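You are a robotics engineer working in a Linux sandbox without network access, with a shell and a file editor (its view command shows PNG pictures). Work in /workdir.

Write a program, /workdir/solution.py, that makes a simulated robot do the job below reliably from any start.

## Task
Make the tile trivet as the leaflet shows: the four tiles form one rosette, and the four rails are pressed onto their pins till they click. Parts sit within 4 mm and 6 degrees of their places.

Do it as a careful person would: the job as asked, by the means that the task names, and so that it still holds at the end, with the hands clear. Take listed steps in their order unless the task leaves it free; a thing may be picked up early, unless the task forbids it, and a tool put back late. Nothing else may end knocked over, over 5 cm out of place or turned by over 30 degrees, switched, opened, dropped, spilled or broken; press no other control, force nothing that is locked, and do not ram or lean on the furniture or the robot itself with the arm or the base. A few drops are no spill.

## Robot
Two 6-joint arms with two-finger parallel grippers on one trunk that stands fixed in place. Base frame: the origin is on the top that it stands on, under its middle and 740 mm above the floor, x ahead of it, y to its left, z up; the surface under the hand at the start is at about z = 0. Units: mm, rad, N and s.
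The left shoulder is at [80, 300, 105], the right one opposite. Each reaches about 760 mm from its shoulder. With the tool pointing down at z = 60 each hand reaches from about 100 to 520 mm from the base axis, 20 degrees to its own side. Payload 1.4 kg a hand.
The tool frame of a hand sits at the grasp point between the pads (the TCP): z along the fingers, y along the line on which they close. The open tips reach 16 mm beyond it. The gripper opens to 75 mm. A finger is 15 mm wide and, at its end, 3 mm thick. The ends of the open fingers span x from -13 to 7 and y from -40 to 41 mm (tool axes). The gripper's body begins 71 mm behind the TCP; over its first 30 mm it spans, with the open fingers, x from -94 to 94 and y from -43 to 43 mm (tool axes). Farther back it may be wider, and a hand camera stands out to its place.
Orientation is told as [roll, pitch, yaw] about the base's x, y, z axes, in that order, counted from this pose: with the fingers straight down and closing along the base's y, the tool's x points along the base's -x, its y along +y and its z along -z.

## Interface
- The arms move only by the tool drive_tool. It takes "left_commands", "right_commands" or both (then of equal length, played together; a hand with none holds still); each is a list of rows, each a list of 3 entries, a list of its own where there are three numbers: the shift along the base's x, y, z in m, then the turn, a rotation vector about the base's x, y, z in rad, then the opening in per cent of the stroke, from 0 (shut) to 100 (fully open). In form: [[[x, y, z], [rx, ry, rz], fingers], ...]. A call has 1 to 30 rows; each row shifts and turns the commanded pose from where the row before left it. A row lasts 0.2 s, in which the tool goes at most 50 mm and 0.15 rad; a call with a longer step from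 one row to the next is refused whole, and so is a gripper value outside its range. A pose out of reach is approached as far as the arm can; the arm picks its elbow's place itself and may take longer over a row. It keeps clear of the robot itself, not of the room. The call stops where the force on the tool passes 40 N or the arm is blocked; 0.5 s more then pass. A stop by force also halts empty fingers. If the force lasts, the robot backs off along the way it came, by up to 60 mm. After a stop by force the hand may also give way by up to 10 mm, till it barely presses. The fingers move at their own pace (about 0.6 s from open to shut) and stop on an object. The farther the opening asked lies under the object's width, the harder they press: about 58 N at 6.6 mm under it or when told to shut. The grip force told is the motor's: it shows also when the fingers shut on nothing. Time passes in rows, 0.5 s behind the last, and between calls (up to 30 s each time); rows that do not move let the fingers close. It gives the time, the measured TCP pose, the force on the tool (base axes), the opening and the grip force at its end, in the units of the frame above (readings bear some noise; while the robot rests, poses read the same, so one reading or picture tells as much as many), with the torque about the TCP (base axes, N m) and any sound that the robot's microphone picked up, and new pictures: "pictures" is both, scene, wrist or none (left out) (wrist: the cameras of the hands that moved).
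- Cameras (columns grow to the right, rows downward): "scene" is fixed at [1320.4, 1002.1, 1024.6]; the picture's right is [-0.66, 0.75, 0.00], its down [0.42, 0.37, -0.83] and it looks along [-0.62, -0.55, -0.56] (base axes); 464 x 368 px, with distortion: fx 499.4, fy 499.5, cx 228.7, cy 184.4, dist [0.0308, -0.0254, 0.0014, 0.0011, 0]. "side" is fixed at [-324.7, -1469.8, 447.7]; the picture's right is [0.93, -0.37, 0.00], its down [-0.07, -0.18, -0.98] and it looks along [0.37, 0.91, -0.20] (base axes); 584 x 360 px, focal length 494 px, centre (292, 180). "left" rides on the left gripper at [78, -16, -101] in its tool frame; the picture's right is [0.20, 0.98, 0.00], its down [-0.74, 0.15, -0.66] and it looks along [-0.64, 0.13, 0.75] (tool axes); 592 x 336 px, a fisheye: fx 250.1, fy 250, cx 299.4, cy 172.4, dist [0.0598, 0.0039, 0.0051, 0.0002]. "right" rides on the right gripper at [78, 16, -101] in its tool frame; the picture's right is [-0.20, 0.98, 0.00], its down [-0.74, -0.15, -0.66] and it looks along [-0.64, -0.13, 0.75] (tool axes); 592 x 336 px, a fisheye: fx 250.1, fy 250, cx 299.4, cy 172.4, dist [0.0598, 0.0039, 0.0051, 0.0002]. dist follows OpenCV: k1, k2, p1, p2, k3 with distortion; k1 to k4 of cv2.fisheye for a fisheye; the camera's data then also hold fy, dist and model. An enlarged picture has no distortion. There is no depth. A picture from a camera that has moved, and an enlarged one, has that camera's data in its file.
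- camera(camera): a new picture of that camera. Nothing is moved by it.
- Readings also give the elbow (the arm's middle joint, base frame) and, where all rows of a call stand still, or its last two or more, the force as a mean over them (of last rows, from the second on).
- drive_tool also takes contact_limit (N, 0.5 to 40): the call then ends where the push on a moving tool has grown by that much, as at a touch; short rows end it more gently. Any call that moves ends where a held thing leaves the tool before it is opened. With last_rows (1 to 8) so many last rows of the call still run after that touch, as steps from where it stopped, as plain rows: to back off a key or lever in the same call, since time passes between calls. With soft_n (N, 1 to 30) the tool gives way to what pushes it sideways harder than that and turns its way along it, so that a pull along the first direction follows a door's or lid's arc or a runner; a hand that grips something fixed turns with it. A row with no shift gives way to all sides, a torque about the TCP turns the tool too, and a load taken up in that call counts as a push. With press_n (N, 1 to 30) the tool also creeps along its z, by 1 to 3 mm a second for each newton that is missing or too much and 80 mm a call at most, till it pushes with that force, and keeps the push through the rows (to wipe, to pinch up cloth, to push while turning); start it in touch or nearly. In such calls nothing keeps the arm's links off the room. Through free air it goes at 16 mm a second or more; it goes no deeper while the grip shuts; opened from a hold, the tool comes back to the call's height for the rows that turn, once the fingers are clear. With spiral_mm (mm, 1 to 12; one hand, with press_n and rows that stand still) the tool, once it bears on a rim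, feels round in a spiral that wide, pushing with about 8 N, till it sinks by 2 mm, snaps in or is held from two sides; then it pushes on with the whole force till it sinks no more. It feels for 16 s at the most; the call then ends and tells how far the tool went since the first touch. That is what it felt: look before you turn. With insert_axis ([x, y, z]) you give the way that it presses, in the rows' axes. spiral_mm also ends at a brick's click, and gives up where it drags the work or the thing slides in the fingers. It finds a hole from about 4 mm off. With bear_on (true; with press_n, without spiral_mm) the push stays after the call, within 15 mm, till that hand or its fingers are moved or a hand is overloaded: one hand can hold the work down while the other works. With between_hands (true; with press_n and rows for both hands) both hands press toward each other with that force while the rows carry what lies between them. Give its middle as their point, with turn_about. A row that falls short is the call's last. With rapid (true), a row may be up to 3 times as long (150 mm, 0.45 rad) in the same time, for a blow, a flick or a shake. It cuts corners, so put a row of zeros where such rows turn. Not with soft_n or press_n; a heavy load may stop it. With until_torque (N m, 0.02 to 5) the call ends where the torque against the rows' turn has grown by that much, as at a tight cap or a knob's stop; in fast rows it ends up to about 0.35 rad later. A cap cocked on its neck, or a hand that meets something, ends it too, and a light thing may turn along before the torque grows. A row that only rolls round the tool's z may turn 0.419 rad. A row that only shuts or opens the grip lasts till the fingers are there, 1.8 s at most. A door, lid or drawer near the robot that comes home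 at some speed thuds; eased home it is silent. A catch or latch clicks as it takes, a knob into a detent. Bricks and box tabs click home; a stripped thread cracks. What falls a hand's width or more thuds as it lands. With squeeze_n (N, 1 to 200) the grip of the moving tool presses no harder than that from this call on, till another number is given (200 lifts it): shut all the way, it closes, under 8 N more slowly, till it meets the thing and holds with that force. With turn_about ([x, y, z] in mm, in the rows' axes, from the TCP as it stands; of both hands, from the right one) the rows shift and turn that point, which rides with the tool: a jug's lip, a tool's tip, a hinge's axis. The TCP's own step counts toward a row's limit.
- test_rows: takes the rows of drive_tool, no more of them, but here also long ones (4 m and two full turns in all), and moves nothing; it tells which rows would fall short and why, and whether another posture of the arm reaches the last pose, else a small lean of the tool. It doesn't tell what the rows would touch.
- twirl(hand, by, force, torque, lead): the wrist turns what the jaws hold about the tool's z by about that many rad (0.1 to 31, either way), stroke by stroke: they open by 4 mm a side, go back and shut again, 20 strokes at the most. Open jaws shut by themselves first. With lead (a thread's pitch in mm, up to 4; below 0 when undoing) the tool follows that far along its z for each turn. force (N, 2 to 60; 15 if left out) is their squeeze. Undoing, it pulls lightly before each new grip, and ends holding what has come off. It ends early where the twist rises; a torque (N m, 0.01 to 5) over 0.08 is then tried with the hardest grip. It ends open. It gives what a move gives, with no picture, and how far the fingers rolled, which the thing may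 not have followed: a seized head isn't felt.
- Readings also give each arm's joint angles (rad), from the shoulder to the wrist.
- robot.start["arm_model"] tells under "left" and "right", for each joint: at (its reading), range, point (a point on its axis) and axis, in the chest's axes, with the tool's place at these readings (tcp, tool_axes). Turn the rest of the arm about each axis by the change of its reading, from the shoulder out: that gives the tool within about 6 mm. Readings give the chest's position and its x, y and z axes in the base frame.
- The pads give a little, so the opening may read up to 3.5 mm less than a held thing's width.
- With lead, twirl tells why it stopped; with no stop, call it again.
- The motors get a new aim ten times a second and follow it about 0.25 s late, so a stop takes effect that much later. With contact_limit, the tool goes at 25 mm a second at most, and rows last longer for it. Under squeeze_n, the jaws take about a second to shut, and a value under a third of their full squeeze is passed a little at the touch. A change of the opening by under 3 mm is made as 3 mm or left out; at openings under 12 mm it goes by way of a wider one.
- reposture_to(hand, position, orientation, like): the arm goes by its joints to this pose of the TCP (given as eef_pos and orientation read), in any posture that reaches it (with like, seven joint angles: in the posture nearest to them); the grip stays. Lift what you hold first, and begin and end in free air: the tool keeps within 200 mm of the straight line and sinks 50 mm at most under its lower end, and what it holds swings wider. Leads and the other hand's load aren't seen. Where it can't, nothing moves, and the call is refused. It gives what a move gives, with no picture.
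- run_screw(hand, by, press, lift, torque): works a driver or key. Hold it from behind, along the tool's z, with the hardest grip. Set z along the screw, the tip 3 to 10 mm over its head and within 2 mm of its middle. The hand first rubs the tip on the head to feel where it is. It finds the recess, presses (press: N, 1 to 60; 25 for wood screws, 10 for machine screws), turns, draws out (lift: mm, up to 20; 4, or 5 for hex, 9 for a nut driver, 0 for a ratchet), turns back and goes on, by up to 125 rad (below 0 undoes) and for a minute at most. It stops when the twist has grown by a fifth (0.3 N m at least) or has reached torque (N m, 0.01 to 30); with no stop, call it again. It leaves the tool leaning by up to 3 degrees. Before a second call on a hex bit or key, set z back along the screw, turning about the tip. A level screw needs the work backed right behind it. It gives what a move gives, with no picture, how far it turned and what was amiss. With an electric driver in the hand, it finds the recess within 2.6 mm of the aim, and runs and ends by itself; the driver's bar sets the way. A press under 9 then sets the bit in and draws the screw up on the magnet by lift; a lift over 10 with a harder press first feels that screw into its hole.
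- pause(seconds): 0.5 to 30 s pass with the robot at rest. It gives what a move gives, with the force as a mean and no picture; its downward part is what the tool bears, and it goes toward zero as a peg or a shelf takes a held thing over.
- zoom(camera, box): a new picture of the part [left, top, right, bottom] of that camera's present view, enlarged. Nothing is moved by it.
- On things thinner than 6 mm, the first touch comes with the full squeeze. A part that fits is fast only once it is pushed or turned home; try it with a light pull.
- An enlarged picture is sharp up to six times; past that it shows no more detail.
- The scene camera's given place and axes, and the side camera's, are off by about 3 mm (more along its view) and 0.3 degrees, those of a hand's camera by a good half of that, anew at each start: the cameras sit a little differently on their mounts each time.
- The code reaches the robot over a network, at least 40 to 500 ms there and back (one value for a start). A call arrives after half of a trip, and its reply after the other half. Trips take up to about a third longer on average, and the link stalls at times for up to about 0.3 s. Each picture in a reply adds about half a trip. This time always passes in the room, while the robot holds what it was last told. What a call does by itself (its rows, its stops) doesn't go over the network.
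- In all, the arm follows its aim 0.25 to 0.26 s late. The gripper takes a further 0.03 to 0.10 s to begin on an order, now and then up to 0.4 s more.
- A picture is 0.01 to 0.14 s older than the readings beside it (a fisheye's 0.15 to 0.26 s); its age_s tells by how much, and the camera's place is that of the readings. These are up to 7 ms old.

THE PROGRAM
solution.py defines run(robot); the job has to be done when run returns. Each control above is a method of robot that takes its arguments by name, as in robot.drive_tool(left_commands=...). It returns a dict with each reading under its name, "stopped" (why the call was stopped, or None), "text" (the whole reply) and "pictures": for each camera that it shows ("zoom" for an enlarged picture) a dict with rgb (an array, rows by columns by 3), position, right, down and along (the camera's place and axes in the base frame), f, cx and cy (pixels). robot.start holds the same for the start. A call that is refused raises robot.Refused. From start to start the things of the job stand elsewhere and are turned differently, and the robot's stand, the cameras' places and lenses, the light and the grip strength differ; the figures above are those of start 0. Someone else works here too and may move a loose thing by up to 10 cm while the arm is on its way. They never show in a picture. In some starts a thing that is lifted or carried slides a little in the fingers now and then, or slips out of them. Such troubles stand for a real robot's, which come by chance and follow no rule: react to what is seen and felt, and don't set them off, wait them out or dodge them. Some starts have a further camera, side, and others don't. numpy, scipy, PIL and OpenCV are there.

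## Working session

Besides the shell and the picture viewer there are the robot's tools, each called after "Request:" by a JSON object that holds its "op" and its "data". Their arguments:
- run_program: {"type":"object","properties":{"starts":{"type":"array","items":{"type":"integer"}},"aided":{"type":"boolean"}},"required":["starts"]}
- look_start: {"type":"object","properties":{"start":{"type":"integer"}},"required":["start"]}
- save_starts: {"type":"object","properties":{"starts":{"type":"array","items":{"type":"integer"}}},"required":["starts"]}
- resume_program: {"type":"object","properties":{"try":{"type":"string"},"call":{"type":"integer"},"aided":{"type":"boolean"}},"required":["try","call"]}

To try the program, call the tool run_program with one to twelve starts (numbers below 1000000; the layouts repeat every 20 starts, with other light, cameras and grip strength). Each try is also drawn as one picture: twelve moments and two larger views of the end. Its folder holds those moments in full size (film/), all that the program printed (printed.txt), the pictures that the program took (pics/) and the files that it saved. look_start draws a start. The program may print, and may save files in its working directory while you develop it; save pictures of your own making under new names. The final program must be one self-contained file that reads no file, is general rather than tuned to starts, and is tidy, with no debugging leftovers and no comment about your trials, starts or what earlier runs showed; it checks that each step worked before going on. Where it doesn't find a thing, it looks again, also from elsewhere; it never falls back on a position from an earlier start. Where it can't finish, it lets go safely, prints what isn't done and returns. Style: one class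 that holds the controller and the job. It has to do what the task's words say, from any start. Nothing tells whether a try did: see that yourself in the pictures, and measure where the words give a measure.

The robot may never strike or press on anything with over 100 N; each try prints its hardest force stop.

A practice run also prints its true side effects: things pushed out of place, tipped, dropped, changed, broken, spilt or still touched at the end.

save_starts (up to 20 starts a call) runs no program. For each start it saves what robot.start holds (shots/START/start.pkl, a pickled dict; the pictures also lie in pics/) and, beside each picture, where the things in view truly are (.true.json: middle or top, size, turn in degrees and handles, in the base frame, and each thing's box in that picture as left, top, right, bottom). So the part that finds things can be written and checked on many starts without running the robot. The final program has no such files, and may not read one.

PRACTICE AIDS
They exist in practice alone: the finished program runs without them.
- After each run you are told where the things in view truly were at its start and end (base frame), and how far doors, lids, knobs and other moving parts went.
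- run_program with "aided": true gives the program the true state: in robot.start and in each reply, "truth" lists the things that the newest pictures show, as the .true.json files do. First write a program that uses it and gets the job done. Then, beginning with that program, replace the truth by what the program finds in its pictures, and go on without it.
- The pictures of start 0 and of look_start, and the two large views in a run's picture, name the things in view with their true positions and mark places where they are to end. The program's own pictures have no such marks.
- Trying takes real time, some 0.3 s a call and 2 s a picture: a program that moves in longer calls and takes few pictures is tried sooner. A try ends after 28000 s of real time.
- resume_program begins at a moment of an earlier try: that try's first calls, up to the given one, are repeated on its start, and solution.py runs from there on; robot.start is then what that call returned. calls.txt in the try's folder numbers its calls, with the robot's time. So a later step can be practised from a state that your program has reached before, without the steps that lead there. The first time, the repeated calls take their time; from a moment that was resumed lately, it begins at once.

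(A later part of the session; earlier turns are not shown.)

```bash
cd /workdir && ls && ls runs | tail -20 && wc -l src/*.py dev.py
```

```text
E_base.npy
E_both.npy
E_tool.npy
V17.pkl
V9c.pkl
__pycache__
build.sh
core.py
data.py
det.pkl
dev.py
exp.py
kin.py
mont.py
pics
runs
shots
solution.py
src
start0
survey_run.py
t1.py
t10.py
t11.py
t12.py
t13.py
t2.py
t3.py
t4.py
t5.py
t6.py
t7.py
t8.py
t9.py
terms.pkl
trivet.py
truecal.pkl
v
vis0.py
010_start29
010_start30
010_start31
010_start32
011_start33
011_start34
011_start35
011_start36
011_start37
011_start38
011_start39
012_start20
013_start22
013_start29
013_start36
014_start22
015_start26
016_start26
017_start21
017_start26
   18 src/00_head.py
  151 src/10_geom.py
  176 src/20_shapes.py
  277 src/30_vision.py
  125 src/40_plan.py
  425 src/50_motion.py
   99 dev.py
 1271 total
```

```bash
cd /workdir && cat src/00_head.py src/10_geom.py src/20_shapes.py
```

```text
"""Assemble the tile trivet in the order of its leaflet."""
from itertools import product
from types import SimpleNamespace as Record

import cv2
import numpy as np
from scipy.optimize import least_squares, linear_sum_assignment
from scipy.spatial.transform import Rotation

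HANDS = ("left", "right")
JOINTS = [0, 1, 3, 4, 5, 6]
STICTION = np.radians([0.15, 0.2, 0.25, 0.18, 0.1, 0.18])
STROKE, TIP, GRIP_DEPTH, HOVER, TRAVEL_HEIGHT = 75.0, 15.0, 7.0, 35.0, 68.0
FINGER_BOX, WORK_BOX, WIDE_BOX = [110, 40, 490, 290], [110, 0, 490, 200], [70, 0, 530, 200]
# An arm's reading errors: six joint offsets, the sag of shoulder and elbow, and a shift.
USUAL_ERRORS = np.r_[np.radians([0, -0.3, 0, 0, 0, 0, 1.0, 0.2]), 0, 0, 0]
ERROR_SPREAD = np.r_[np.radians([0.6, 0.4, 1.3, 1.7, 1.6, 2.5, 0.3, 0.3]), 1, 1, 1]

# ---------------------------------------------------------------- geometry

DOWN = np.diag([-1.0, 1.0, -1.0])
inv = np.linalg.inv
norm = np.linalg.norm


def rot(vector):
    return cv2.Rodrigues(np.asarray(vector, float))[0]


def rotvec(R):
    return Rotation.from_matrix(R[:3, :3]).as_rotvec()


def pose(R=None, p=(0, 0, 0)):
    T = np.eye(4)
    T[:3, :3] = np.eye(3) if R is None else R
    T[:3, 3] = p
    return T


def flat(x, y, z=0.0, yaw=0.0):
    return pose(rot([0, 0, yaw]), (x, y, z))


def apply(T, points):
    return np.asarray(points, float) @ T[:3, :3].T + T[:3, 3]


def yaw_of(T):
    return np.arctan2(T[1, 0], T[0, 0])


def twist(T):
    """Shift and rotation vector of a pose."""
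    return np.r_[T[:3, 3], rotvec(T)]


def untwist(d):
    return pose(rot(d[3:]), d[:3])


def raised(T, dz):
    return pose(p=(0, 0, dz)) @ T


def cross(a, b):
    return np.array([a[1] * b[2] - a[2] * b[1], a[2] * b[0] - a[0] * b[2], a[0] * b[1] - a[1] * b[0]])


def angle_about(axis, a, b):
    return np.arctan2(axis @ cross(a, b), a @ b - (axis @ a) * (axis @ b))


def turn_about(axis, point, angle):
    R = rot(axis * angle)
    return pose(R, point - R @ point)


def make_arm(start, hand):
    """The kinematic chain of one arm, its camera mount and its (yet unknown) reading errors."""
    model = start["arm_model"][hand]
    chest = pose(np.array(start["chest axes"], float).T, start["chest position"])
    axes = np.array(model["axis"])[JOINTS] @ chest[:3, :3].T
    picture = start["pictures"][hand]
    camera = pose(np.array([picture["right"], picture["down"], picture["along"]]).T, picture["position"])
    arm = Record(
        hand=hand, at=np.array(model["at"])[JOINTS], limits=np.array(model["range"])[JOINTS],
        points=apply(chest, np.array(model["point"])[JOINTS]), axes=axes / norm(axes, axis=1)[:, None],
        tool=chest @ pose(rot(rotvec(np.array(model["tool_axes"]).T)), model["tcp"]),
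        mount=untwist(twist(inv(read_pose(start, hand)) @ camera)), opening=100.0, lead=np.zeros(6), held=None, parked=True)
    arm.wrist = arm.points[4] + arm.axes[4] * (arm.axes[4] @ (arm.points[5] - arm.points[4]))
    straight = arm.at[2] - angle_about(arm.axes[1], *np.diff(arm.points[1:4], axis=0))
    arm.limits[2, 0] = max(arm.limits[2, 0], straight + 0.3)
    arm.errors, arm.goal = anchored(arm, USUAL_ERRORS), arm.at
    return arm


def read_pose(reading, hand):
    R = Rotation.from_euler("xyz", reading[hand + "_orientation"]).as_matrix() @ DOWN
    return pose(R, reading[hand + "_eef_pos"])


def forward(arm, q, joints=6):
    """How the first joints move what lies beyond them, from the model's own posture to q."""
    T = np.eye(4)
    for i in range(joints):
        T = T @ turn_about(arm.axes[i], arm.points[i], q[i] - arm.at[i])
    return T


def inverse(arm, tool):
    """Joint angles for a tool pose; the elbow is straight where it is too far off."""
    a, p = arm.axes, arm.points
    motion = tool @ inv(arm.tool)
    d1 = angle_about(a[0], arm.wrist - p[0], apply(motion, arm.wrist) - p[0])
    motion = turn_about(a[0], p[0], -d1) @ motion
    roll_axis = motion[:3, :3] @ a[5]
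    pitch = angle_about(a[1], cross(a[1], a[5]), cross(a[1], roll_axis))
    rest = rot(-pitch * a[1]) @ motion[:3, :3]
    d5 = angle_about(a[4], a[5], rest @ a[5])
    d6 = angle_about(a[5], a[4], rot(-d5 * a[4]) @ rest @ a[4])
    upper, fore = p[2] - p[1], p[3] - p[2]
    span = apply(motion, arm.wrist) + rot(pitch * a[1]) @ (p[3] - arm.wrist) - p[1]
    cosine = (span @ span - upper @ upper - fore @ fore) / (2 * norm(upper) * norm(fore))
    bend = np.arccos(np.clip(cosine, -1, 1))
    d3 = bend - angle_about(a[1], upper, fore)
    d2 = angle_about(a[1], upper + rot(d3 * a[1]) @ fore, span)
    q = arm.at + [d1, d2, d3, pitch - d2 - d3, d5, d6]
    q[5] = (q[5] + np.pi) % (2 * np.pi) - np.pi
    return q


def true_joints(arm, q, errors=None):
    """The angles that the links really have at the readings q: offsets, and sag under the arm's weight."""
    errors = arm.errors if errors is None else errors
    elbow, wrist = apply(forward(arm, q, 2), arm.points[2]), apply(forward(arm, q, 4), arm.wrist)
    shoulder = apply(forward(arm, q, 1), arm.points[1])
    levers = norm((wrist - shoulder)[:2]) / 300 - 1, norm((wrist - elbow)[:2]) / 300 - 0.8
    return q + errors[:6] + [0, errors[6] * levers[0], errors[7] * levers[1], 0, 0, 0]


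def correction(arm, q, errors=None):
    """The motion that takes the tool from where it is read to where it is."""
    errors = arm.errors if errors is None else errors
    return pose(p=errors[8:11]) @ forward(arm, true_joints(arm, q, errors)) @ inv(forward(arm, q))


def anchored(arm, errors):
    """The errors with their shift counted from the starting posture, where the tool's place is read best."""
    tcp = arm.tool[:3, 3]
    return np.r_[errors[:8], 2 * errors[8:] + tcp - apply(correction(arm, arm.at, errors), tcp)]


def posture(arm, tool):
    """The joint angles that are read when the tool truly is at a pose."""
    q = inverse(arm, pose(p=-arm.errors[8:]) @ tool)
    return 2 * q - true_joints(arm, q)


def leeway(arm, q):
    """How far (rad) the joints are from their ends; below 0 the posture is out of reach."""
    return min((q - arm.limits[:, 0]).min(), (arm.limits[:, 1] - q).min())


def station(arm, azimuth, radius, height, lean=0.0, roll=0.0):
    """A tool pose about the arm's shoulder; the azimuth (degrees, like lean and roll) counts away from the other arm."""
    side = np.sign(arm.points[0][1])
    R = rot([0, -np.radians(lean), 0]) @ rot([0, 0, np.radians(roll)]) @ DOWN
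    return flat(*arm.points[0][:2], 0, side * np.radians(azimuth)) @ pose(R, (radius, 0, height))

# ---------------------------------------------------------------- shapes
# A shape is a box with points on the edges that show in a picture. Each point is a row of six vectors:
# its place, the edge's direction, the way across it, the normals of the two faces that meet there, and
# the change of colour on that way (zero for any change); then whether it shows in outline only, and its weight.

X, Y, Z = np.eye(3)
ANY = np.zeros(3)
PINS = [(sx * x, sy * y) for (x, y), sx, sy in product(((64, 70.5), (70.5, 34)), (-1, 1), (-1, 1))]


def edge_point(place, along, across, faces, change, outline=False, weight=1.0):
    return np.r_[place, along, across, faces[0], faces[1], change, outline, weight]


def box_edges(half, step, change=ANY, outline=False, inset=0.3, weights=(1.0, 1.0, 1.0)):
    rows = []
    for axis, s1, s2 in product(range(3), (-1, 1), (-1, 1)):
        along, a, b = np.roll(np.eye(3), -axis, axis=0) * [[1], [s1], [s2]]
        count = int(2 * half[axis] / step)
        for s in (np.arange(count) + 0.5) / max(count, 1) * 2 - 1:
            place = (s * along + a + b) * half - inset * (a + b)
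            rows.append(edge_point(place, along, a + b, (a, b), change, outline, weights[axis]))
    return rows


def painted(corners, z, change, weight=1.0):
    """Points midway between the corners of a line on a level face; across is to its right."""
    corners = np.c_[corners, np.full(len(corners), z)]
    up = Z * np.sign(z)
    return [edge_point((a + b) / 2, (b - a) / norm(b - a), cross(b - a, Z) / norm(b - a), (up, up), change, False, weight)
            for a, b in zip(corners, corners[1:])]


def arc(centre, radius, first, last, count):
    angles = np.radians(np.linspace(first, last, count + 1))
    return np.c_[np.cos(angles), np.sin(angles)] * radius / np.cos((angles[1] - angles[0]) / 2) + centre


def halved(corners):
    corners = np.array(corners, float)
    return np.insert(corners, np.arange(1, len(corners)), (corners[1:] + corners[:-1]) / 2, axis=0)


def make_shape(name, half, rows, period, ends=()):
    """Past the ends along the named axes, the shape's lone edges have points that count against it."""
    edges = np.array(rows)
    lone = [edges]
    for axis in ends:
        past = edges[(np.abs(edges[:, 3 + axis]) > 0.99) & (np.abs(edges[:, axis]) > half[axis] - 22) & (edges[:, 6:9] @ Z != 0)]
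        past[:, axis] = np.sign(past[:, axis]) * (2 * half[axis] + 4) - past[:, axis]
        past[:, 19] *= -1.5
        lone.append(past)
    half = np.array(half, float)
    core = np.array(list(product(*(np.linspace(4 - h, h - 4, int(h / 5) + 1) for h in half[:2]), [0])))
    corners = np.array(list(product((-1, 1), repeat=3))) * half
    return Record(name=name, half=half, edges=edges, lone=np.vstack(lone), period=np.radians(period), core=core, corners=corners)


def tile_shape():
    """The yellow corner, which goes to the rosette's middle, is the one at -x, -y."""
    corner, from_blue = np.array([-29.0, -29.0]), np.array([0.8, 0.6, 0.1])
    rows = painted(arc(corner, 14.5, 8, 82, 5), 5, [-0.7, -0.55, 0.4])
    rows += painted(arc(corner, 46.7, 3, 87, 14), 5, -from_blue) + painted(arc(corner, 53.9, 3, 87, 16), 5, from_blue)
    for line, change in (([(44.1, 0), (35.7, 6.1), (25.65, 7.65), (17.1, 3)], from_blue),
                         ([(14.4, 9.8), (23.8, 12.4), (29.7, 20.6), (31.3, 31.3)], [0, 0.4, 0.9]),
                         ([(47.3, 47.3), (53.2, 48.4), (55, 40.7)], [0.7, 0.4, 0.6])):
        line = halved(line) + corner
        rows += painted(line, 5, change) + painted(line[::-1, ::-1], 5, change)
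    return make_shape("tile", (29, 29, 5), rows, 360)


def rail_shape(name, length, holes):
    half = np.array([length / 2, 11, 6.5])
    rows = box_edges(half, 4.3, weights=(0.6, 1.2, 0.6))
    for x, z in product((-holes, holes), (-6.5, 6.5)):
        rows += painted(arc((x, 0), 3.85, 0, 360, 12), z, [0.75, 0.55, 0.35], 1.5)
    return Record(holes=holes, **vars(make_shape(name, half, rows, 180, (0,))))


def base_shape():
    half = np.array([82.5, 82.5, 5.5])
    rows = [row for row in box_edges(half, 6.5, [1.2, 0, -1.2], True, 0.4) if row[2] > 5]
    profile = np.array([(3.3, 5.5), (3.3, 13.0), (1.6, 16.5)])
    for x, y in PINS:
        for angle in np.arange(12) * np.pi / 6:
            out = rot(angle * Z) @ X
            faces = [-Z, out, 0.9 * out + 0.44 * Z, Z]
            for i, (radius, z) in enumerate(profile):
                place = [x, y, z] + radius * out
                rows.append(edge_point(place, cross(Z, out), faces[i] + faces[i + 1], faces[i:i + 2], 1.3 * Z, True))
    return make_shape("base", half, rows, 180)


def sheet_shape(name, half, change, period):
    """Something flat that is brighter than what lies round it."""
    rows = [row for row in box_edges(np.array(half), 9, change) if row[2] > 0 and row[5] == 0]
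    return make_shape(name, half, rows, period, (0, 1))


def fingertip_edges(gap):
    """The outline of the two fingertips as the hand's camera sees them, in the tool's frame."""
    corners = np.array([(-24.4, 0, -8), (-6, 0, TIP), (5.6, 0, TIP), (5.6, 2.75, TIP), (6.3, 6.3, -8)]) + gap / 2 * Y
    stretches = (-Y, (0, 0.9, 10), 1), (-Y, (0.25, 0.8, 3), 1), (Z, (0.35, 0.65, 2), 3), (Y, (0.12, 1, 10), 1)
    return np.array([edge_point((a + s * (b - a)) * mirror, (b - a) / norm(b - a) * mirror, out * mirror, (X, X),
                                [0.6, 0.55, 0.4], False, weight)
                     for mirror in ([1, 1, 1], [1, -1, 1])
                     for a, b, (out, steps, weight) in zip(corners, corners[1:], stretches) for s in np.linspace(*steps)])


def moved_edges(edges, T):
    edges = edges.copy()
    edges[:, :15] = (edges[:, :15].reshape(-1, 3) @ T[:3, :3].T).reshape(-1, 15)
    edges[:, :3] += T[:3, 3]
    return edges


TILE, BASE = tile_shape(), base_shape()
LONG, SHORT = rail_shape("long rail", 163, 64), rail_shape("short rail", 117, 34)
BOARDS = [sheet_shape("board", (length / 2, 100, 5), [-0.5, -0.7, -0.5], period) for length, period in ((200, 90), (260, 180))]
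LEAFLET = sheet_shape("leaflet", (148.5, 210, 1), [0.4, 0, -0.9], 360)
LEANING = pose(rot(-np.radians(63) * Y)) @ flat(LEAFLET.half[0], 0)
ON_SIDE, HALF_TURN = pose(rot(np.pi / 2 * X)), flat(0, 0, 0, np.pi)
PIN = Record(name="pin", half=np.array([3.3, 3.3, 5.5]))

# The leaflet's steps: each part and its place on the base, whose frame lies in the middle of its plate.
# The tiles are pushed tight into the corner of the first two rails.
STEPS = [(LONG, flat(0, 70.5, 12)), (SHORT, flat(-70.5, 0, 12, np.pi / 2)),
         (TILE, flat(-30.5, 30.5, 10.5, np.pi / 2)), (TILE, flat(27.5, 30.5, 10.5)),
         (TILE, flat(-30.5, -27.5, 10.5, np.pi)), (TILE, flat(27.5, -27.5, 10.5, -np.pi / 2)),
         (SHORT, flat(70.5, 0, 12, np.pi / 2)), (LONG, flat(0, -70.5, 12))]


def thing(shape, T):
    return Record(shape=shape, pose=T)


def carried(T, things):
    return [thing(part.shape, T @ part.pose) for part in things]


def outside(box, points):
    """How far each point lies outside a thing's box; below 0 it is inside."""
    return (np.abs(apply(inv(box.pose), points)) - box.shape.half).max(axis=-1)


def overlap(a, b):
    return min(outside(a, apply(b.pose, b.shape.core)).min(), outside(b, apply(a.pose, a.shape.core)).min()) < 0


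def apart(shape, a, b):
    """How far a shape's corners go from one pose to another."""
    return norm(apply(a, shape.corners) - apply(b, shape.corners), axis=1).max()


def like(T, other):
    """A pose of a thing that is the same after half a turn about the vertical, in the form nearer to another."""
    return T if T[:3, 0] @ other[:3, 0] >= 0 else T @ (HALF_TURN if abs(T[2, 2]) > 0.7 else pose(rot(np.pi * Y)))


def alike(a, b, within):
    """Whether two things are of one shape and lie about the same."""
    return a.shape is b.shape and apart(a.shape, a.pose, b.pose if a.shape is TILE else like(b.pose, a.pose)) < within


def squared(shape, T):
    """A rail's pose, taken to lie square on a face: with its z up if it lies flat, with its y up if on its side."""
    if shape is TILE:
        return T
    across = cross(Z, T[:3, 0]) / norm(T[:2, 0])
    level = pose(np.array([T[:3, 0], across, cross(T[:3, 0], across)]).T, T[:3, 3])
    return level if abs(T[2, 2]) > abs(T[2, 1]) else level @ ON_SIDE


def on_side(part):
    return part.pose[2, 1] > part.pose[2, 2]
```

```bash
cd /workdir && cat src/30_vision.py
```

```text
# ---------------------------------------------------------------- vision

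# Sections of a finger: z, x from, x to, thickness.
FINGER = np.array([(TIP, -6, 6, 2.8), (-10, -26, 6.5, 6.8), (-46, -50, 7, 28), (-64, -55, 7, 32)])
NEARBY = [(0, 0, 0), (9, 0, 0), (-9, 0, 0), (0, 9, 0), (0, -9, 0)]
HUE = np.array([[1.0, 0, -1], [1, -1, 0], [0, 0, 0]])


def project(view, points):
    """Pixels of points given in the camera's frame."""
    return points[..., :2] / np.maximum(points[..., 2:], 1) * view.focal + view.centre


def sample(image, pixels):
    pixels = pixels.astype(np.float32)
    return cv2.remap(image, pixels[..., 0], pixels[..., 1], cv2.INTER_LINEAR, borderMode=cv2.BORDER_REPLICATE)


def make_view(arm, reading, picture):
    """A picture with its camera's place as read, and a mask of what the gripper doesn't hide."""
    view = Record(arm=arm, rgb=picture["rgb"].astype(np.float32), focal=picture["f"], read=read_pose(reading, arm.hand),
                  centre=np.array([picture["cx"], picture["cy"]]), joints=np.array(reading[arm.hand + "_joint angles"])[JOINTS])
    inner = reading[arm.hand + "_finger_gap"] / 2
    solids = [list(product((-60, 8), (-45 - inner, 45 + inner), (-62, -130)))]
    for side, rings in product((-1, 1), zip(FINGER, FINGER[1:])):
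        solids.append([(x, side * (inner + y), z) for z, x0, x1, thick in rings for x in (x0, x1) for y in (0, thick)])
    free = np.ones(view.rgb.shape[:2], np.uint8)
    for corners in solids:
        pixels = project(view, apply(inv(arm.mount), corners))
        cv2.fillConvexPoly(free, cv2.convexHull(np.round(pixels).astype(np.int32)), 0)
    view.free = cv2.erode(free, np.ones((7, 7), np.uint8), borderValue=0).astype(np.float32)
    return view


def camera_pose(view, errors=None):
    return correction(view.arm, view.joints, errors) @ view.read @ view.arm.mount


def hidden_by(thing, eye, points):
    """Which of the points lie behind a thing, seen from the eye."""
    to_thing = inv(thing.pose)
    eye, half = apply(to_thing, eye), thing.shape.half
    rays = apply(to_thing, points) - eye + 1e-9
    a, b = (-half - eye) / rays, (half - eye) / rays
    enter, leave = np.minimum(a, b).max(axis=1), np.maximum(a, b).min(axis=1)
    return (enter < leave) & (enter < 1 - 1.2 / norm(rays, axis=1))


def facing(edges, eye):
    """The edge points that show from the eye, given in their own frame."""
    rays = eye - edges[:, :3]
    rays /= norm(rays, axis=1)[:, None]
    turned = np.sort([(edges[:, 9:12] * rays).sum(axis=1), (edges[:, 12:15] * rays).sum(axis=1)], axis=0)
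    return edges[((turned[0] <= 0) & (turned[1] > 0)) | ((turned[0] > 0.14) & (edges[:, 18] == 0))]


def edge_profiles(view, edges, to_camera, reach):
    """For each edge point: how strong an edge there is at each pixel across it, and how a twist of the thing moves it."""
    points = apply(to_camera, edges[:, :3])
    pixels = project(view, points)
    along = project(view, apply(to_camera, edges[:, :3] + 0.1 * edges[:, 3:6])) - pixels
    along /= norm(along, axis=1)[:, None] + 1e-12
    across = along[:, ::-1] * [-1, 1]
    outward = project(view, apply(to_camera, edges[:, :3] + 0.1 * edges[:, 6:9])) - pixels
    across *= np.where((across * outward).sum(axis=1) < 0, -1, 1)[:, None]
    slope = np.c_[across * view.focal, -((pixels - view.centre) * across).sum(axis=1)] / np.maximum(points[:, 2:], 1)
    slope = slope @ to_camera[:3, :3]
    line = pixels[:, None] + np.arange(-reach - 1, reach + 2)[:, None] * across[:, None]
    colours = sum(sample(view.rgb, line + shift * along[:, None]) for shift in (-1.3, 0, 1.3)) / 3
    change = (colours[:, 2:] - colours[:, :-2]) / (colours.mean(axis=(1, 2), keepdims=True) + 20)
    expected = np.maximum(np.einsum("ijk,ik->ij", change, edges[:, 15:18]), 0)
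    strength = np.where(edges[:, 15:18].any(axis=1)[:, None], expected, norm(change, axis=2))
    free = sample(view.free, line[:, 1:-1]) * (points[:, 2:] > 20)
    return strength * free, free[:, reach] > 0.9, np.c_[slope, np.cross(edges[:, :3], slope)], pixels


def fit(view, edges, guess, spread, slack, others=()):
    """Draw a thing's pose onto the edges in a picture, from up to slack mm off and within spread (mm, rad) of the guess.

    The result has the pose, the share of the edge points in view that were met, the share that is in view, and the
    information matrix."""
    camera, T = camera_pose(view), guess
    reach = int(np.clip(slack * view.focal / max(apply(inv(camera), guess[:3, 3])[2], 60), 4, 36))
    prior = np.diag(1 / np.square(spread))
    for reach in [reach // 2 ** i for i in range(4) if reach // 2 ** i > 3] + [3, 3]:
        turned = facing(edges, apply(inv(T), camera[:3, 3]))
        shown = turned
        for other in others:
            shown = shown[~hidden_by(other, camera[:3, 3], apply(T, shown[:, :3]))]
        if len(shown) < 8:
            return Record(pose=guess, score=0.0, seen=0.0)
        strength, free, jacobian, pixels = edge_profiles(view, shown, inv(camera) @ T, reach)
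        offsets, pull = np.arange(-reach, reach + 1), strength ** 3 / (1 + (strength / 0.25) ** 2)
        step, drift = np.zeros(6), twist(inv(guess) @ T)
        for width in reach * np.array([0.6, 0.5, 0.4, 0.35]):
            near = pull * np.exp(-0.5 * ((offsets - (jacobian @ step)[:, None]) / width) ** 2)
            mass = near.sum(axis=1) + 1e-12
            found = near @ offsets / mass
            weight = np.maximum(shown[:, 19], 0) * free * mass / (mass + 0.05 ** 3) / (width ** 2 + 3 * (found - jacobian @ step) ** 2)
            information = jacobian.T @ (jacobian * weight[:, None])
            step = np.linalg.solve(information + prior, jacobian.T @ (weight * found) - prior @ drift)
        T = T @ untwist(step)
    peak = strength[:, 2:5].max(axis=1)
    met = peak ** 2 / (peak ** 2 + 0.06 ** 2) * (peak > 0.8 * strength.max(axis=1)) * np.exp(-(found - jacobian @ step) ** 2)
    total = np.maximum(shown[:, 19], 0) @ free + 1e-9
    return Record(pose=T, score=met * free @ shown[:, 19] / total, seen=total / np.maximum(turned[:, 19], 0).sum(),
                  view=view, to_camera=inv(camera) @ T, information=information, pixels=pixels[free], met=met[free])


def level_map(view, height, scale, size):
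    """The picture as it lies on a level plane below the camera: colours, where they are valid, and the map's corner."""
    camera = camera_pose(view)
    corner = camera[:2, 3] + 0.45 * camera[2, 3] * camera[:2, 2] / norm(camera[:2, 2]) - scale * size / 2
    xs, ys = np.meshgrid(np.arange(size) * scale + corner[0], np.arange(size) * scale + corner[1])
    points = apply(inv(camera), np.dstack([xs, ys, np.full(xs.shape, height)]))
    pixels = project(view, points)
    valid = sample(view.free, pixels) * (points[..., 2] > 20) * (norm(points, axis=2) < 1.9 * (camera[2, 3] - height))
    return sample(cv2.GaussianBlur(view.rgb, (0, 0), 0.7), pixels), valid, corner


def edge_field(view, height, scale, tint):
    """The spectrum of the edges on that plane, each as a complex number of twice its direction."""
    size = cv2.getOptimalDFTSize(int(800 / scale))
    colours, valid, corner = level_map(view, height, scale / 2, 2 * size)
    logs = cv2.transform(np.log(colours + 20), tint)
    field = ((cv2.Sobel(logs, -1, 1, 0) + 1j * cv2.Sobel(logs, -1, 0, 1)) ** 2).sum(axis=2) / 64
    field = np.dstack([field.real, field.imag]) * (valid / (np.abs(field) + 0.035 ** 2))[..., None]
    field = cv2.GaussianBlur(field.astype(np.float32), (0, 0), 1.5)[::2, ::2]
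    return Record(spectrum=cv2.dft(field), corner=corner, scale=scale, height=height)


def matches(field, edges, period, count):
    """The level poses at which a shape's top edges lie best on the field's."""
    edges = edges[(np.abs(edges[:, 5]) < 0.1) & (np.maximum(edges[:, 11], edges[:, 14]) > 0.9)]
    size, radius = len(field.spectrum), norm(edges[:, :2], axis=1).max()
    best, best_yaw = np.zeros((2, size, size), np.float32)
    for yaw in np.linspace(0, period, int(period * radius / field.scale / 2.2), endpoint=False):
        places = (edges[:, 0] + 1j * edges[:, 1]) * np.exp(1j * yaw) / field.scale
        values = -edges[:, 19] * np.exp(2j * (np.arctan2(edges[:, 4], edges[:, 3]) + yaw)) / np.maximum(edges[:, 19], 0).sum()
        template = np.zeros((size, size, 2), np.float32)
        np.add.at(template, (np.round(places.imag).astype(int), np.round(places.real).astype(int)), np.c_[values.real, values.imag])
        spectrum = cv2.mulSpectrums(field.spectrum, cv2.dft(template), 0, conjB=True)
        score = cv2.idft(spectrum, flags=cv2.DFT_SCALE)[..., 0]
        best_yaw[score > best] = yaw
        best = np.maximum(best, score)
    rows, columns = np.nonzero((best >= cv2.dilate(best, np.ones((5, 5), np.uint8))) & (best > 0.1))
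    order = np.argsort(-best[rows, columns])[:count]
    return [(flat(*(field.corner + field.scale * np.array([c, r])), field.height, best_yaw[r, c]), best[r, c])
            for r, c in zip(rows[order], columns[order])]


def fit_base(view, fitted, guess, spread, slack, others=()):
    """Fit the base together with the parts on it."""
    eye = apply(inv(guess), camera_pose(view)[:3, 3])
    edges = [BASE.edges] + [moved_edges(part.shape.edges, part.pose) for part in fitted]
    for part, rows in zip(fitted, edges[1:]):
        rows[:, 19] *= 0.4 if part.shape is TILE else 1
    edges = np.vstack(edges)
    for part in fitted:
        covered = (edges[:, 18] > 0) & (outside(part, edges[:, :3]) < 2)
        edges = edges[~covered & ~hidden_by(part, eye, edges[:, :3])]
    return fit(view, edges, guess, spread, slack, others)


def find_base(view, fitted=(), others=()):
    """The base, wherever it lies in the picture and however far off the arm's readings are."""
    outline = BASE.edges[BASE.edges[:, 2] < BASE.half[2]]
    guesses = [T @ flat(0, 0, -BASE.half[2], quarter * np.pi / 2) for quarter in range(4 if fitted else 2)
               for T, _ in matches(edge_field(view, 11, 6, HUE), outline, np.pi / 2, 4)]
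    for part in fitted[:3:2]:
        field = edge_field(view, 22, 2.5, np.eye(3))
        guesses += [raised(T, -part.shape.half[2]) @ turn @ inv(part.pose) for turn in (np.eye(4), HALF_TURN)
                    for T, _ in matches(field, part.shape.edges, part.shape.period, 6)]
    fits = [fit_base(view, fitted, T, (15, 15, 10, 0.06, 0.06, 0.1), 14, others) for T in guesses]
    return max((f for f in fits if f.score > 0.64 and f.seen > 0.45), key=lambda f: f.score, default=None)


def landmark(fits, level=False):
    """What fits of one thing in several pictures tell about the arms; a level one rests on the table."""
    first = fits[0].pose
    first = flat(*first[:2, 3], BASE.half[2], yaw_of(first)) if level else first
    floor = np.diag(np.square([0.7, 0.7, 0.5, 0.003, 0.003, 0.003]))
    scales = [np.linalg.cholesky(inv(4 * inv(f.information + 1e-3 * np.eye(6)) + floor)).T for f in fits]
    freedom = np.eye(6)[:, [0, 1, 5]] if level else np.eye(6)
    return Record(first=first, scales=scales, mean=freedom @ np.linalg.pinv(np.vstack(scales) @ freedom),
                  sights=[(f.view, f.to_camera @ inv(f.pose) @ like(f.pose, first)) for f in fits])


def agreed(mark, camera):
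    """A landmark's pose, and how badly each picture agrees with it."""
    misses = [scale @ twist(inv(mark.first) @ camera(view) @ T) for (view, T), scale in zip(mark.sights, mark.scales)]
    mean = mark.mean @ np.concatenate(misses)
    return mark.first @ untwist(mean), np.array(misses) - np.array(mark.scales) @ mean


def calibrate(arms, marks):
    """Set the arms' errors so that all pictures agree on the landmarks."""
    views = {id(view): view for mark in marks for view, _ in mark.sights}

    def unpack(x):
        return {arm.hand: anchored(arm, USUAL_ERRORS + part * ERROR_SPREAD) for arm, part in zip(arms, np.split(x, 2))}

    def misfits(x):
        errors = unpack(x)
        cameras = {key: camera_pose(view, errors[view.arm.hand]) for key, view in views.items()}
        return np.concatenate([x] + [agreed(mark, lambda view: cameras[id(view)])[1].ravel() for mark in marks])

    errors = unpack(least_squares(misfits, np.zeros(2 * len(ERROR_SPREAD)), loss="soft_l1", f_scale=2.5, max_nfev=15).x)
    for arm in arms:
        arm.errors = errors[arm.hand]


def clusters(found):
    """The good fits, grouped by the thing that they show, one from each picture."""
    groups = []
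    for find in sorted((f for f in found if f.score > 0.7), key=lambda f: -f.score):
        group = next((g for g in groups if overlap(g[0], find) or alike(g[0], find, 35)), None)
        if group is None:
            groups.append([find])
        elif alike(group[0], find, 35) and all(find.view is not other.view for other in group):
            group.append(find)
    return [group for group in groups if len(group) > 1 and group[0].score > 0.8]


def candidates(views, shapes, height=18, scale=2.5, spread=(8, 8, 8, 0.1, 0.1, 0.1)):
    """Every fair fit of these shapes in the pictures."""
    found = []
    for view in views:
        field = edge_field(view, height, scale, np.eye(3))
        for shape, lie in [(shape, np.eye(4)) for shape in shapes] + [(s, ON_SIDE) for s in shapes if s is LONG or s is SHORT]:
            for T, _ in matches(field, moved_edges(shape.lone, lie), shape.period, 16):
                result = fit(view, shape.lone, raised(T, -np.abs(lie[2, :3]) @ shape.half) @ lie, spread, 2.5 * scale)
                result.shape = shape
                if result.score > 0.55 and result.seen > (0.35 if shape.name == "board" else 0.7):
                    found.append(result)
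    return found


def rated(found, views):
    """The finds that could rest where they are, with their merit: how well the arm's other pictures bear them out."""
    for find in found:
        find.pose = camera_pose(find.view) @ find.to_camera
        if -8 < apply(find.pose, find.shape.corners)[:, 2].min() < 30:
            fits = [fit(view, find.shape.lone, find.pose, (4, 4, 2, 0.015, 0.015, 0.02), 5) for view in views
                    if view.arm is find.view.arm and norm(camera_pose(view)[:3, 3] - find.pose[:3, 3]) < 480]
            find.merit = find.score + sum(f.score * f.seen for f in fits) / (sum(f.seen for f in fits) + 0.1)
            yield find


def select(found, wanted, known, least):
    """The best finds that leave each other and the known things room, one for each of the wanted shapes at the most."""
    chosen = []
    for find in sorted(found, key=lambda f: -f.merit):
        room = sum(shape is find.shape for shape in wanted) > sum(other.shape is find.shape for other in chosen)
        if room and find.merit > least and not any(overlap(find, other) or alike(find, other, 18) for other in chosen + known):
            chosen.append(find)
    return chosen


def find_boards(views, base):
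    """The two boards; each looks much like a piece of the other, so they are chosen as a pair."""
    found = list(rated(candidates(views, BOARDS, 10, 5, (10, 10, 2, 0.01, 0.01, 0.1)), views))
    pairs = [select(found, [second], [base, best], 1.1) + [best]
             for first, second in (BOARDS, BOARDS[::-1]) for best in select(found, [first], [base], 1.1)]
    return max(pairs, key=lambda pair: sum(board.merit for board in pair), default=[])


def find_leaflet(views):
    """The leaflet on its stand, which faces the robot, found by its foot."""
    foot, found = moved_edges(LEAFLET.lone[LEAFLET.lone[:, 0] < -148], flat(LEAFLET.half[0], 0)), []
    for view in views:
        for T, _ in matches(edge_field(view, 0, 6, HUE), foot, np.pi, 5):
            T = T if T[:2, 0] @ T[:2, 3] > 0 else T @ HALF_TURN
            result = fit(view, moved_edges(LEAFLET.edges, LEANING), T, (10, 40, 0.5, 0.003, 0.03, 0.05), 40)
            found.append(Record(shape=LEAFLET, pose=result.pose @ LEANING, merit=(result.score - 0.4) * result.seen))
    return select(found, [LEAFLET], [], 0.12)
```

```bash
cd /workdir && cat src/40_plan.py
```

```text
# ---------------------------------------------------------------- planning

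UNREACHABLE, DETOUR_COST = 1000.0, 8.0
LANDING = flat(0, -9)  # a tile is set down this far from its place, to leave room for the inner finger
LEANS = np.radians([0, 8, -8, 16, -16, 24, -24])


def finger_points(gap, spare):
    """Points on the fingers, with room to spare round them."""
    rings = [a + s * (b - a) for a, b in zip(FINGER, FINGER[1:]) for s in np.linspace(0, 1, 6)]
    return np.array([(x, side * (gap / 2 + y), z) for side in (-1, 1) for z, x0, x1, thick in rings
                     for x in np.linspace(x0 - spare, x1 + spare, 4) for y in (0, thick + spare)])


BODY = np.array(list(product(np.linspace(-102, 102, 9), (-50, 0, 50), (-64, -130))))


def clearance(points, things):
    return min([points[:, 2].min()] + [outside(other, points).min() for other in things])


def overhead(arm, tool):
    """The tool raised for travel, clear of the arm's column, and leaned outward as far as it takes to stay in reach."""
    outward = (tool[:3, 3] - arm.points[0]) * [1, 1, 0]
    radius = norm(outward)
    T = pose(p=outward * max(0.0, 200 / radius - 1) + max(0.0, TRAVEL_HEIGHT - tool[2, 3]) * Z) @ tool
    leaned = [turn_about(cross(outward, Z) / radius, T[:3, 3], lean) @ T for lean in np.radians(np.arange(0, 16, 2))]
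    return next((option for option in leaned if leeway(arm, posture(arm, option)) > 0.04), T)


def sweep(arm, first, last, fixtures):
    """Poses from one to another by even joint motion, never lower than the straight way, and drawn in past fixtures."""
    a, b = inverse(arm, first), inverse(arm, last)
    count = int(max(np.abs(b - a).max() / 0.13, norm(last[:3, 3] - first[:3, 3]) / 40)) + 1
    path = []
    for s in np.arange(1, count) / count:
        T = forward(arm, a + s * (b - a)) @ arm.tool
        T = raised(T, max(0.0, first[2, 3] + s * (last[2, 3] - first[2, 3]) - T[2, 3]))
        inward = (arm.points[0] - T[:3, 3]) * [1, 1, 0]
        options = [pose(p=inward * share) @ T for share in np.arange(0, 0.3, 0.02)]
        path.append(next((option for option in options if clearance(apply(option, BODY), fixtures) > 4), T))
    return path + [last]


def strain(arm, tool, points, things):
    """How awkward a tool pose is, with the way down to it: near the joints' ends, the arm's own column or some thing."""
    room = min(leeway(arm, posture(arm, T)) for T in (tool, raised(tool, HOVER)))
    camera, wrist = norm(apply(tool, [arm.mount[:3, 3] * [1.15, 1.25, 1], (-44, 0, -65)])[:, :2] - arm.points[0][:2], axis=1)
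    if room < 0.03 or camera < 84 or wrist < 145:
        return UNREACHABLE
    tight = max(0.0, 1 - clearance(apply(tool, points), things))
    return max(0.0, 1 - room / 0.25) ** 2 * 2 + max(0.0, 1 - (wrist - 145) / 40) ** 2 + min(3 * tight, 40)


def grips(shape, lie, shifts, depth=GRIP_DEPTH):
    """Ways to hold a thing that lies so, with the fingers closing along y: the tool's pose on it, and a cost."""
    top = np.abs(lie[2, :3]) @ shape.half
    for turn, lean, shift in product((0, np.pi), LEANS, shifts):
        R = rot(turn * Z) @ rot(lean * Y) @ DOWN
        tip = np.array([shift, 0, top - depth + 5 * abs(np.sin(lean))])
        yield inv(lie) @ pose(R, tip - TIP * R[:, 2]), (lean / 0.2) ** 2 + (shift / 14) ** 2


def width_of(shape, grip):
    return 2 * np.abs(grip[:3, 1]) @ shape.half


def backed(grip, distance):
    """A grip drawn back from the thing, square to its upper face."""
    axis = np.abs(grip[:3, 2]).argmax()
    return pose(p=-np.sign(grip[axis, 2]) * distance * np.eye(3)[axis]) @ grip


def centred(T):
    """A thing's pose in the tool's frame, once the fingers have shut on it."""
    axis = np.abs(T[1, :3]).argmax()
    return pose(rot(cross(T[:3, axis] * np.sign(T[1, axis]), Y)) @ T[:3, :3], T[:3, 3] * [1, 0, 1])


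def takes(arms, part, lie, things):
    """The ways to pick a part up, as moves that have no goal yet."""
    points = np.vstack([finger_points(2 * np.abs(lie[1, :3]) @ part.shape.half + 13, 2.5), BODY])
    things = [other for other in things if other is not part]
    moves = [Record(arm=arm, part=part, grip=grip, cost=cost + strain(arm, part.pose @ grip, points, things))
             for arm in arms for grip, cost in grips(part.shape, lie, (0, 14, -14) if part.shape is TILE else (0, 16, -16))]
    return sorted((move for move in moves if move.cost < UNREACHABLE), key=lambda move: move.cost)


def best_move(moves, goals, things):
    """The cheapest of these moves when it has to end at one of the goals."""
    best = Record(cost=UNREACHABLE)
    for move, goal in product(moves, goals):
        if move.cost < best.cost:
            points = np.vstack([finger_points(width_of(move.part.shape, move.grip) + 4, 0.5), BODY])
            cost = move.cost + strain(move.arm, goal @ move.grip, points, things)
            if cost < best.cost:
                best = Record(arm=move.arm, part=move.part, grip=move.grip, goal=goal, cost=cost)
    return best


def free_spots(arms, shape, things):
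    """Poses between the shoulders where a part can rest with room for the fingers, the roomiest first."""
    shoulders = np.array([arm.points[0] for arm in arms])
    spots = [(x, y, yaw) for x in shoulders[0, 0] + np.arange(90, 340, 20) for y in np.arange(*sorted(shoulders[:, 1]), 20)
             for yaw in np.arange(0, np.pi, np.pi / 6)]
    x, y, yaw = np.array(spots).T[..., None]
    outline = (shape.core[:, 0] + 1j * shape.core[:, 1]) * np.exp(1j * yaw) + x + 1j * y
    points = np.dstack([outline.real, outline.imag, np.full(outline.shape, 5.0)])
    room, level = np.full(len(spots), 45.0), np.zeros(len(spots))
    for other in things:
        if other.shape.name == "board":
            inside = -(np.abs(apply(inv(other.pose), points)) - other.shape.half)[..., :2].max(axis=(1, 2))
            level[inside > 5] = 2 * other.shape.half[2]
            room = np.minimum(room, np.where(inside > 5, 20 + inside / 2, outside(other, points).min(axis=1) + 5))
        elif other.shape is not LEAFLET:
            room = np.minimum(room, outside(other, points + [0, 0, other.pose[2, 3] - 5]).min(axis=1))
    order = np.argsort(-room + np.abs(y[:, 0]) / 40)
    return [flat(*spots[i][:2], level[i] + shape.half[2], spots[i][2]) for i in order if room[i] > 18]


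def slack_of(tile, place):
    """How far a tile's outer edges stand off from where they lie when it is tight: along the base's x, and along its y."""
    now, tight = apply(tile.pose, TILE.corners), apply(place, TILE.corners)
    return np.array([now[:, 0].max() - tight[:, 0].max(), tight[:, 1].min() - now[:, 1].min()])
```

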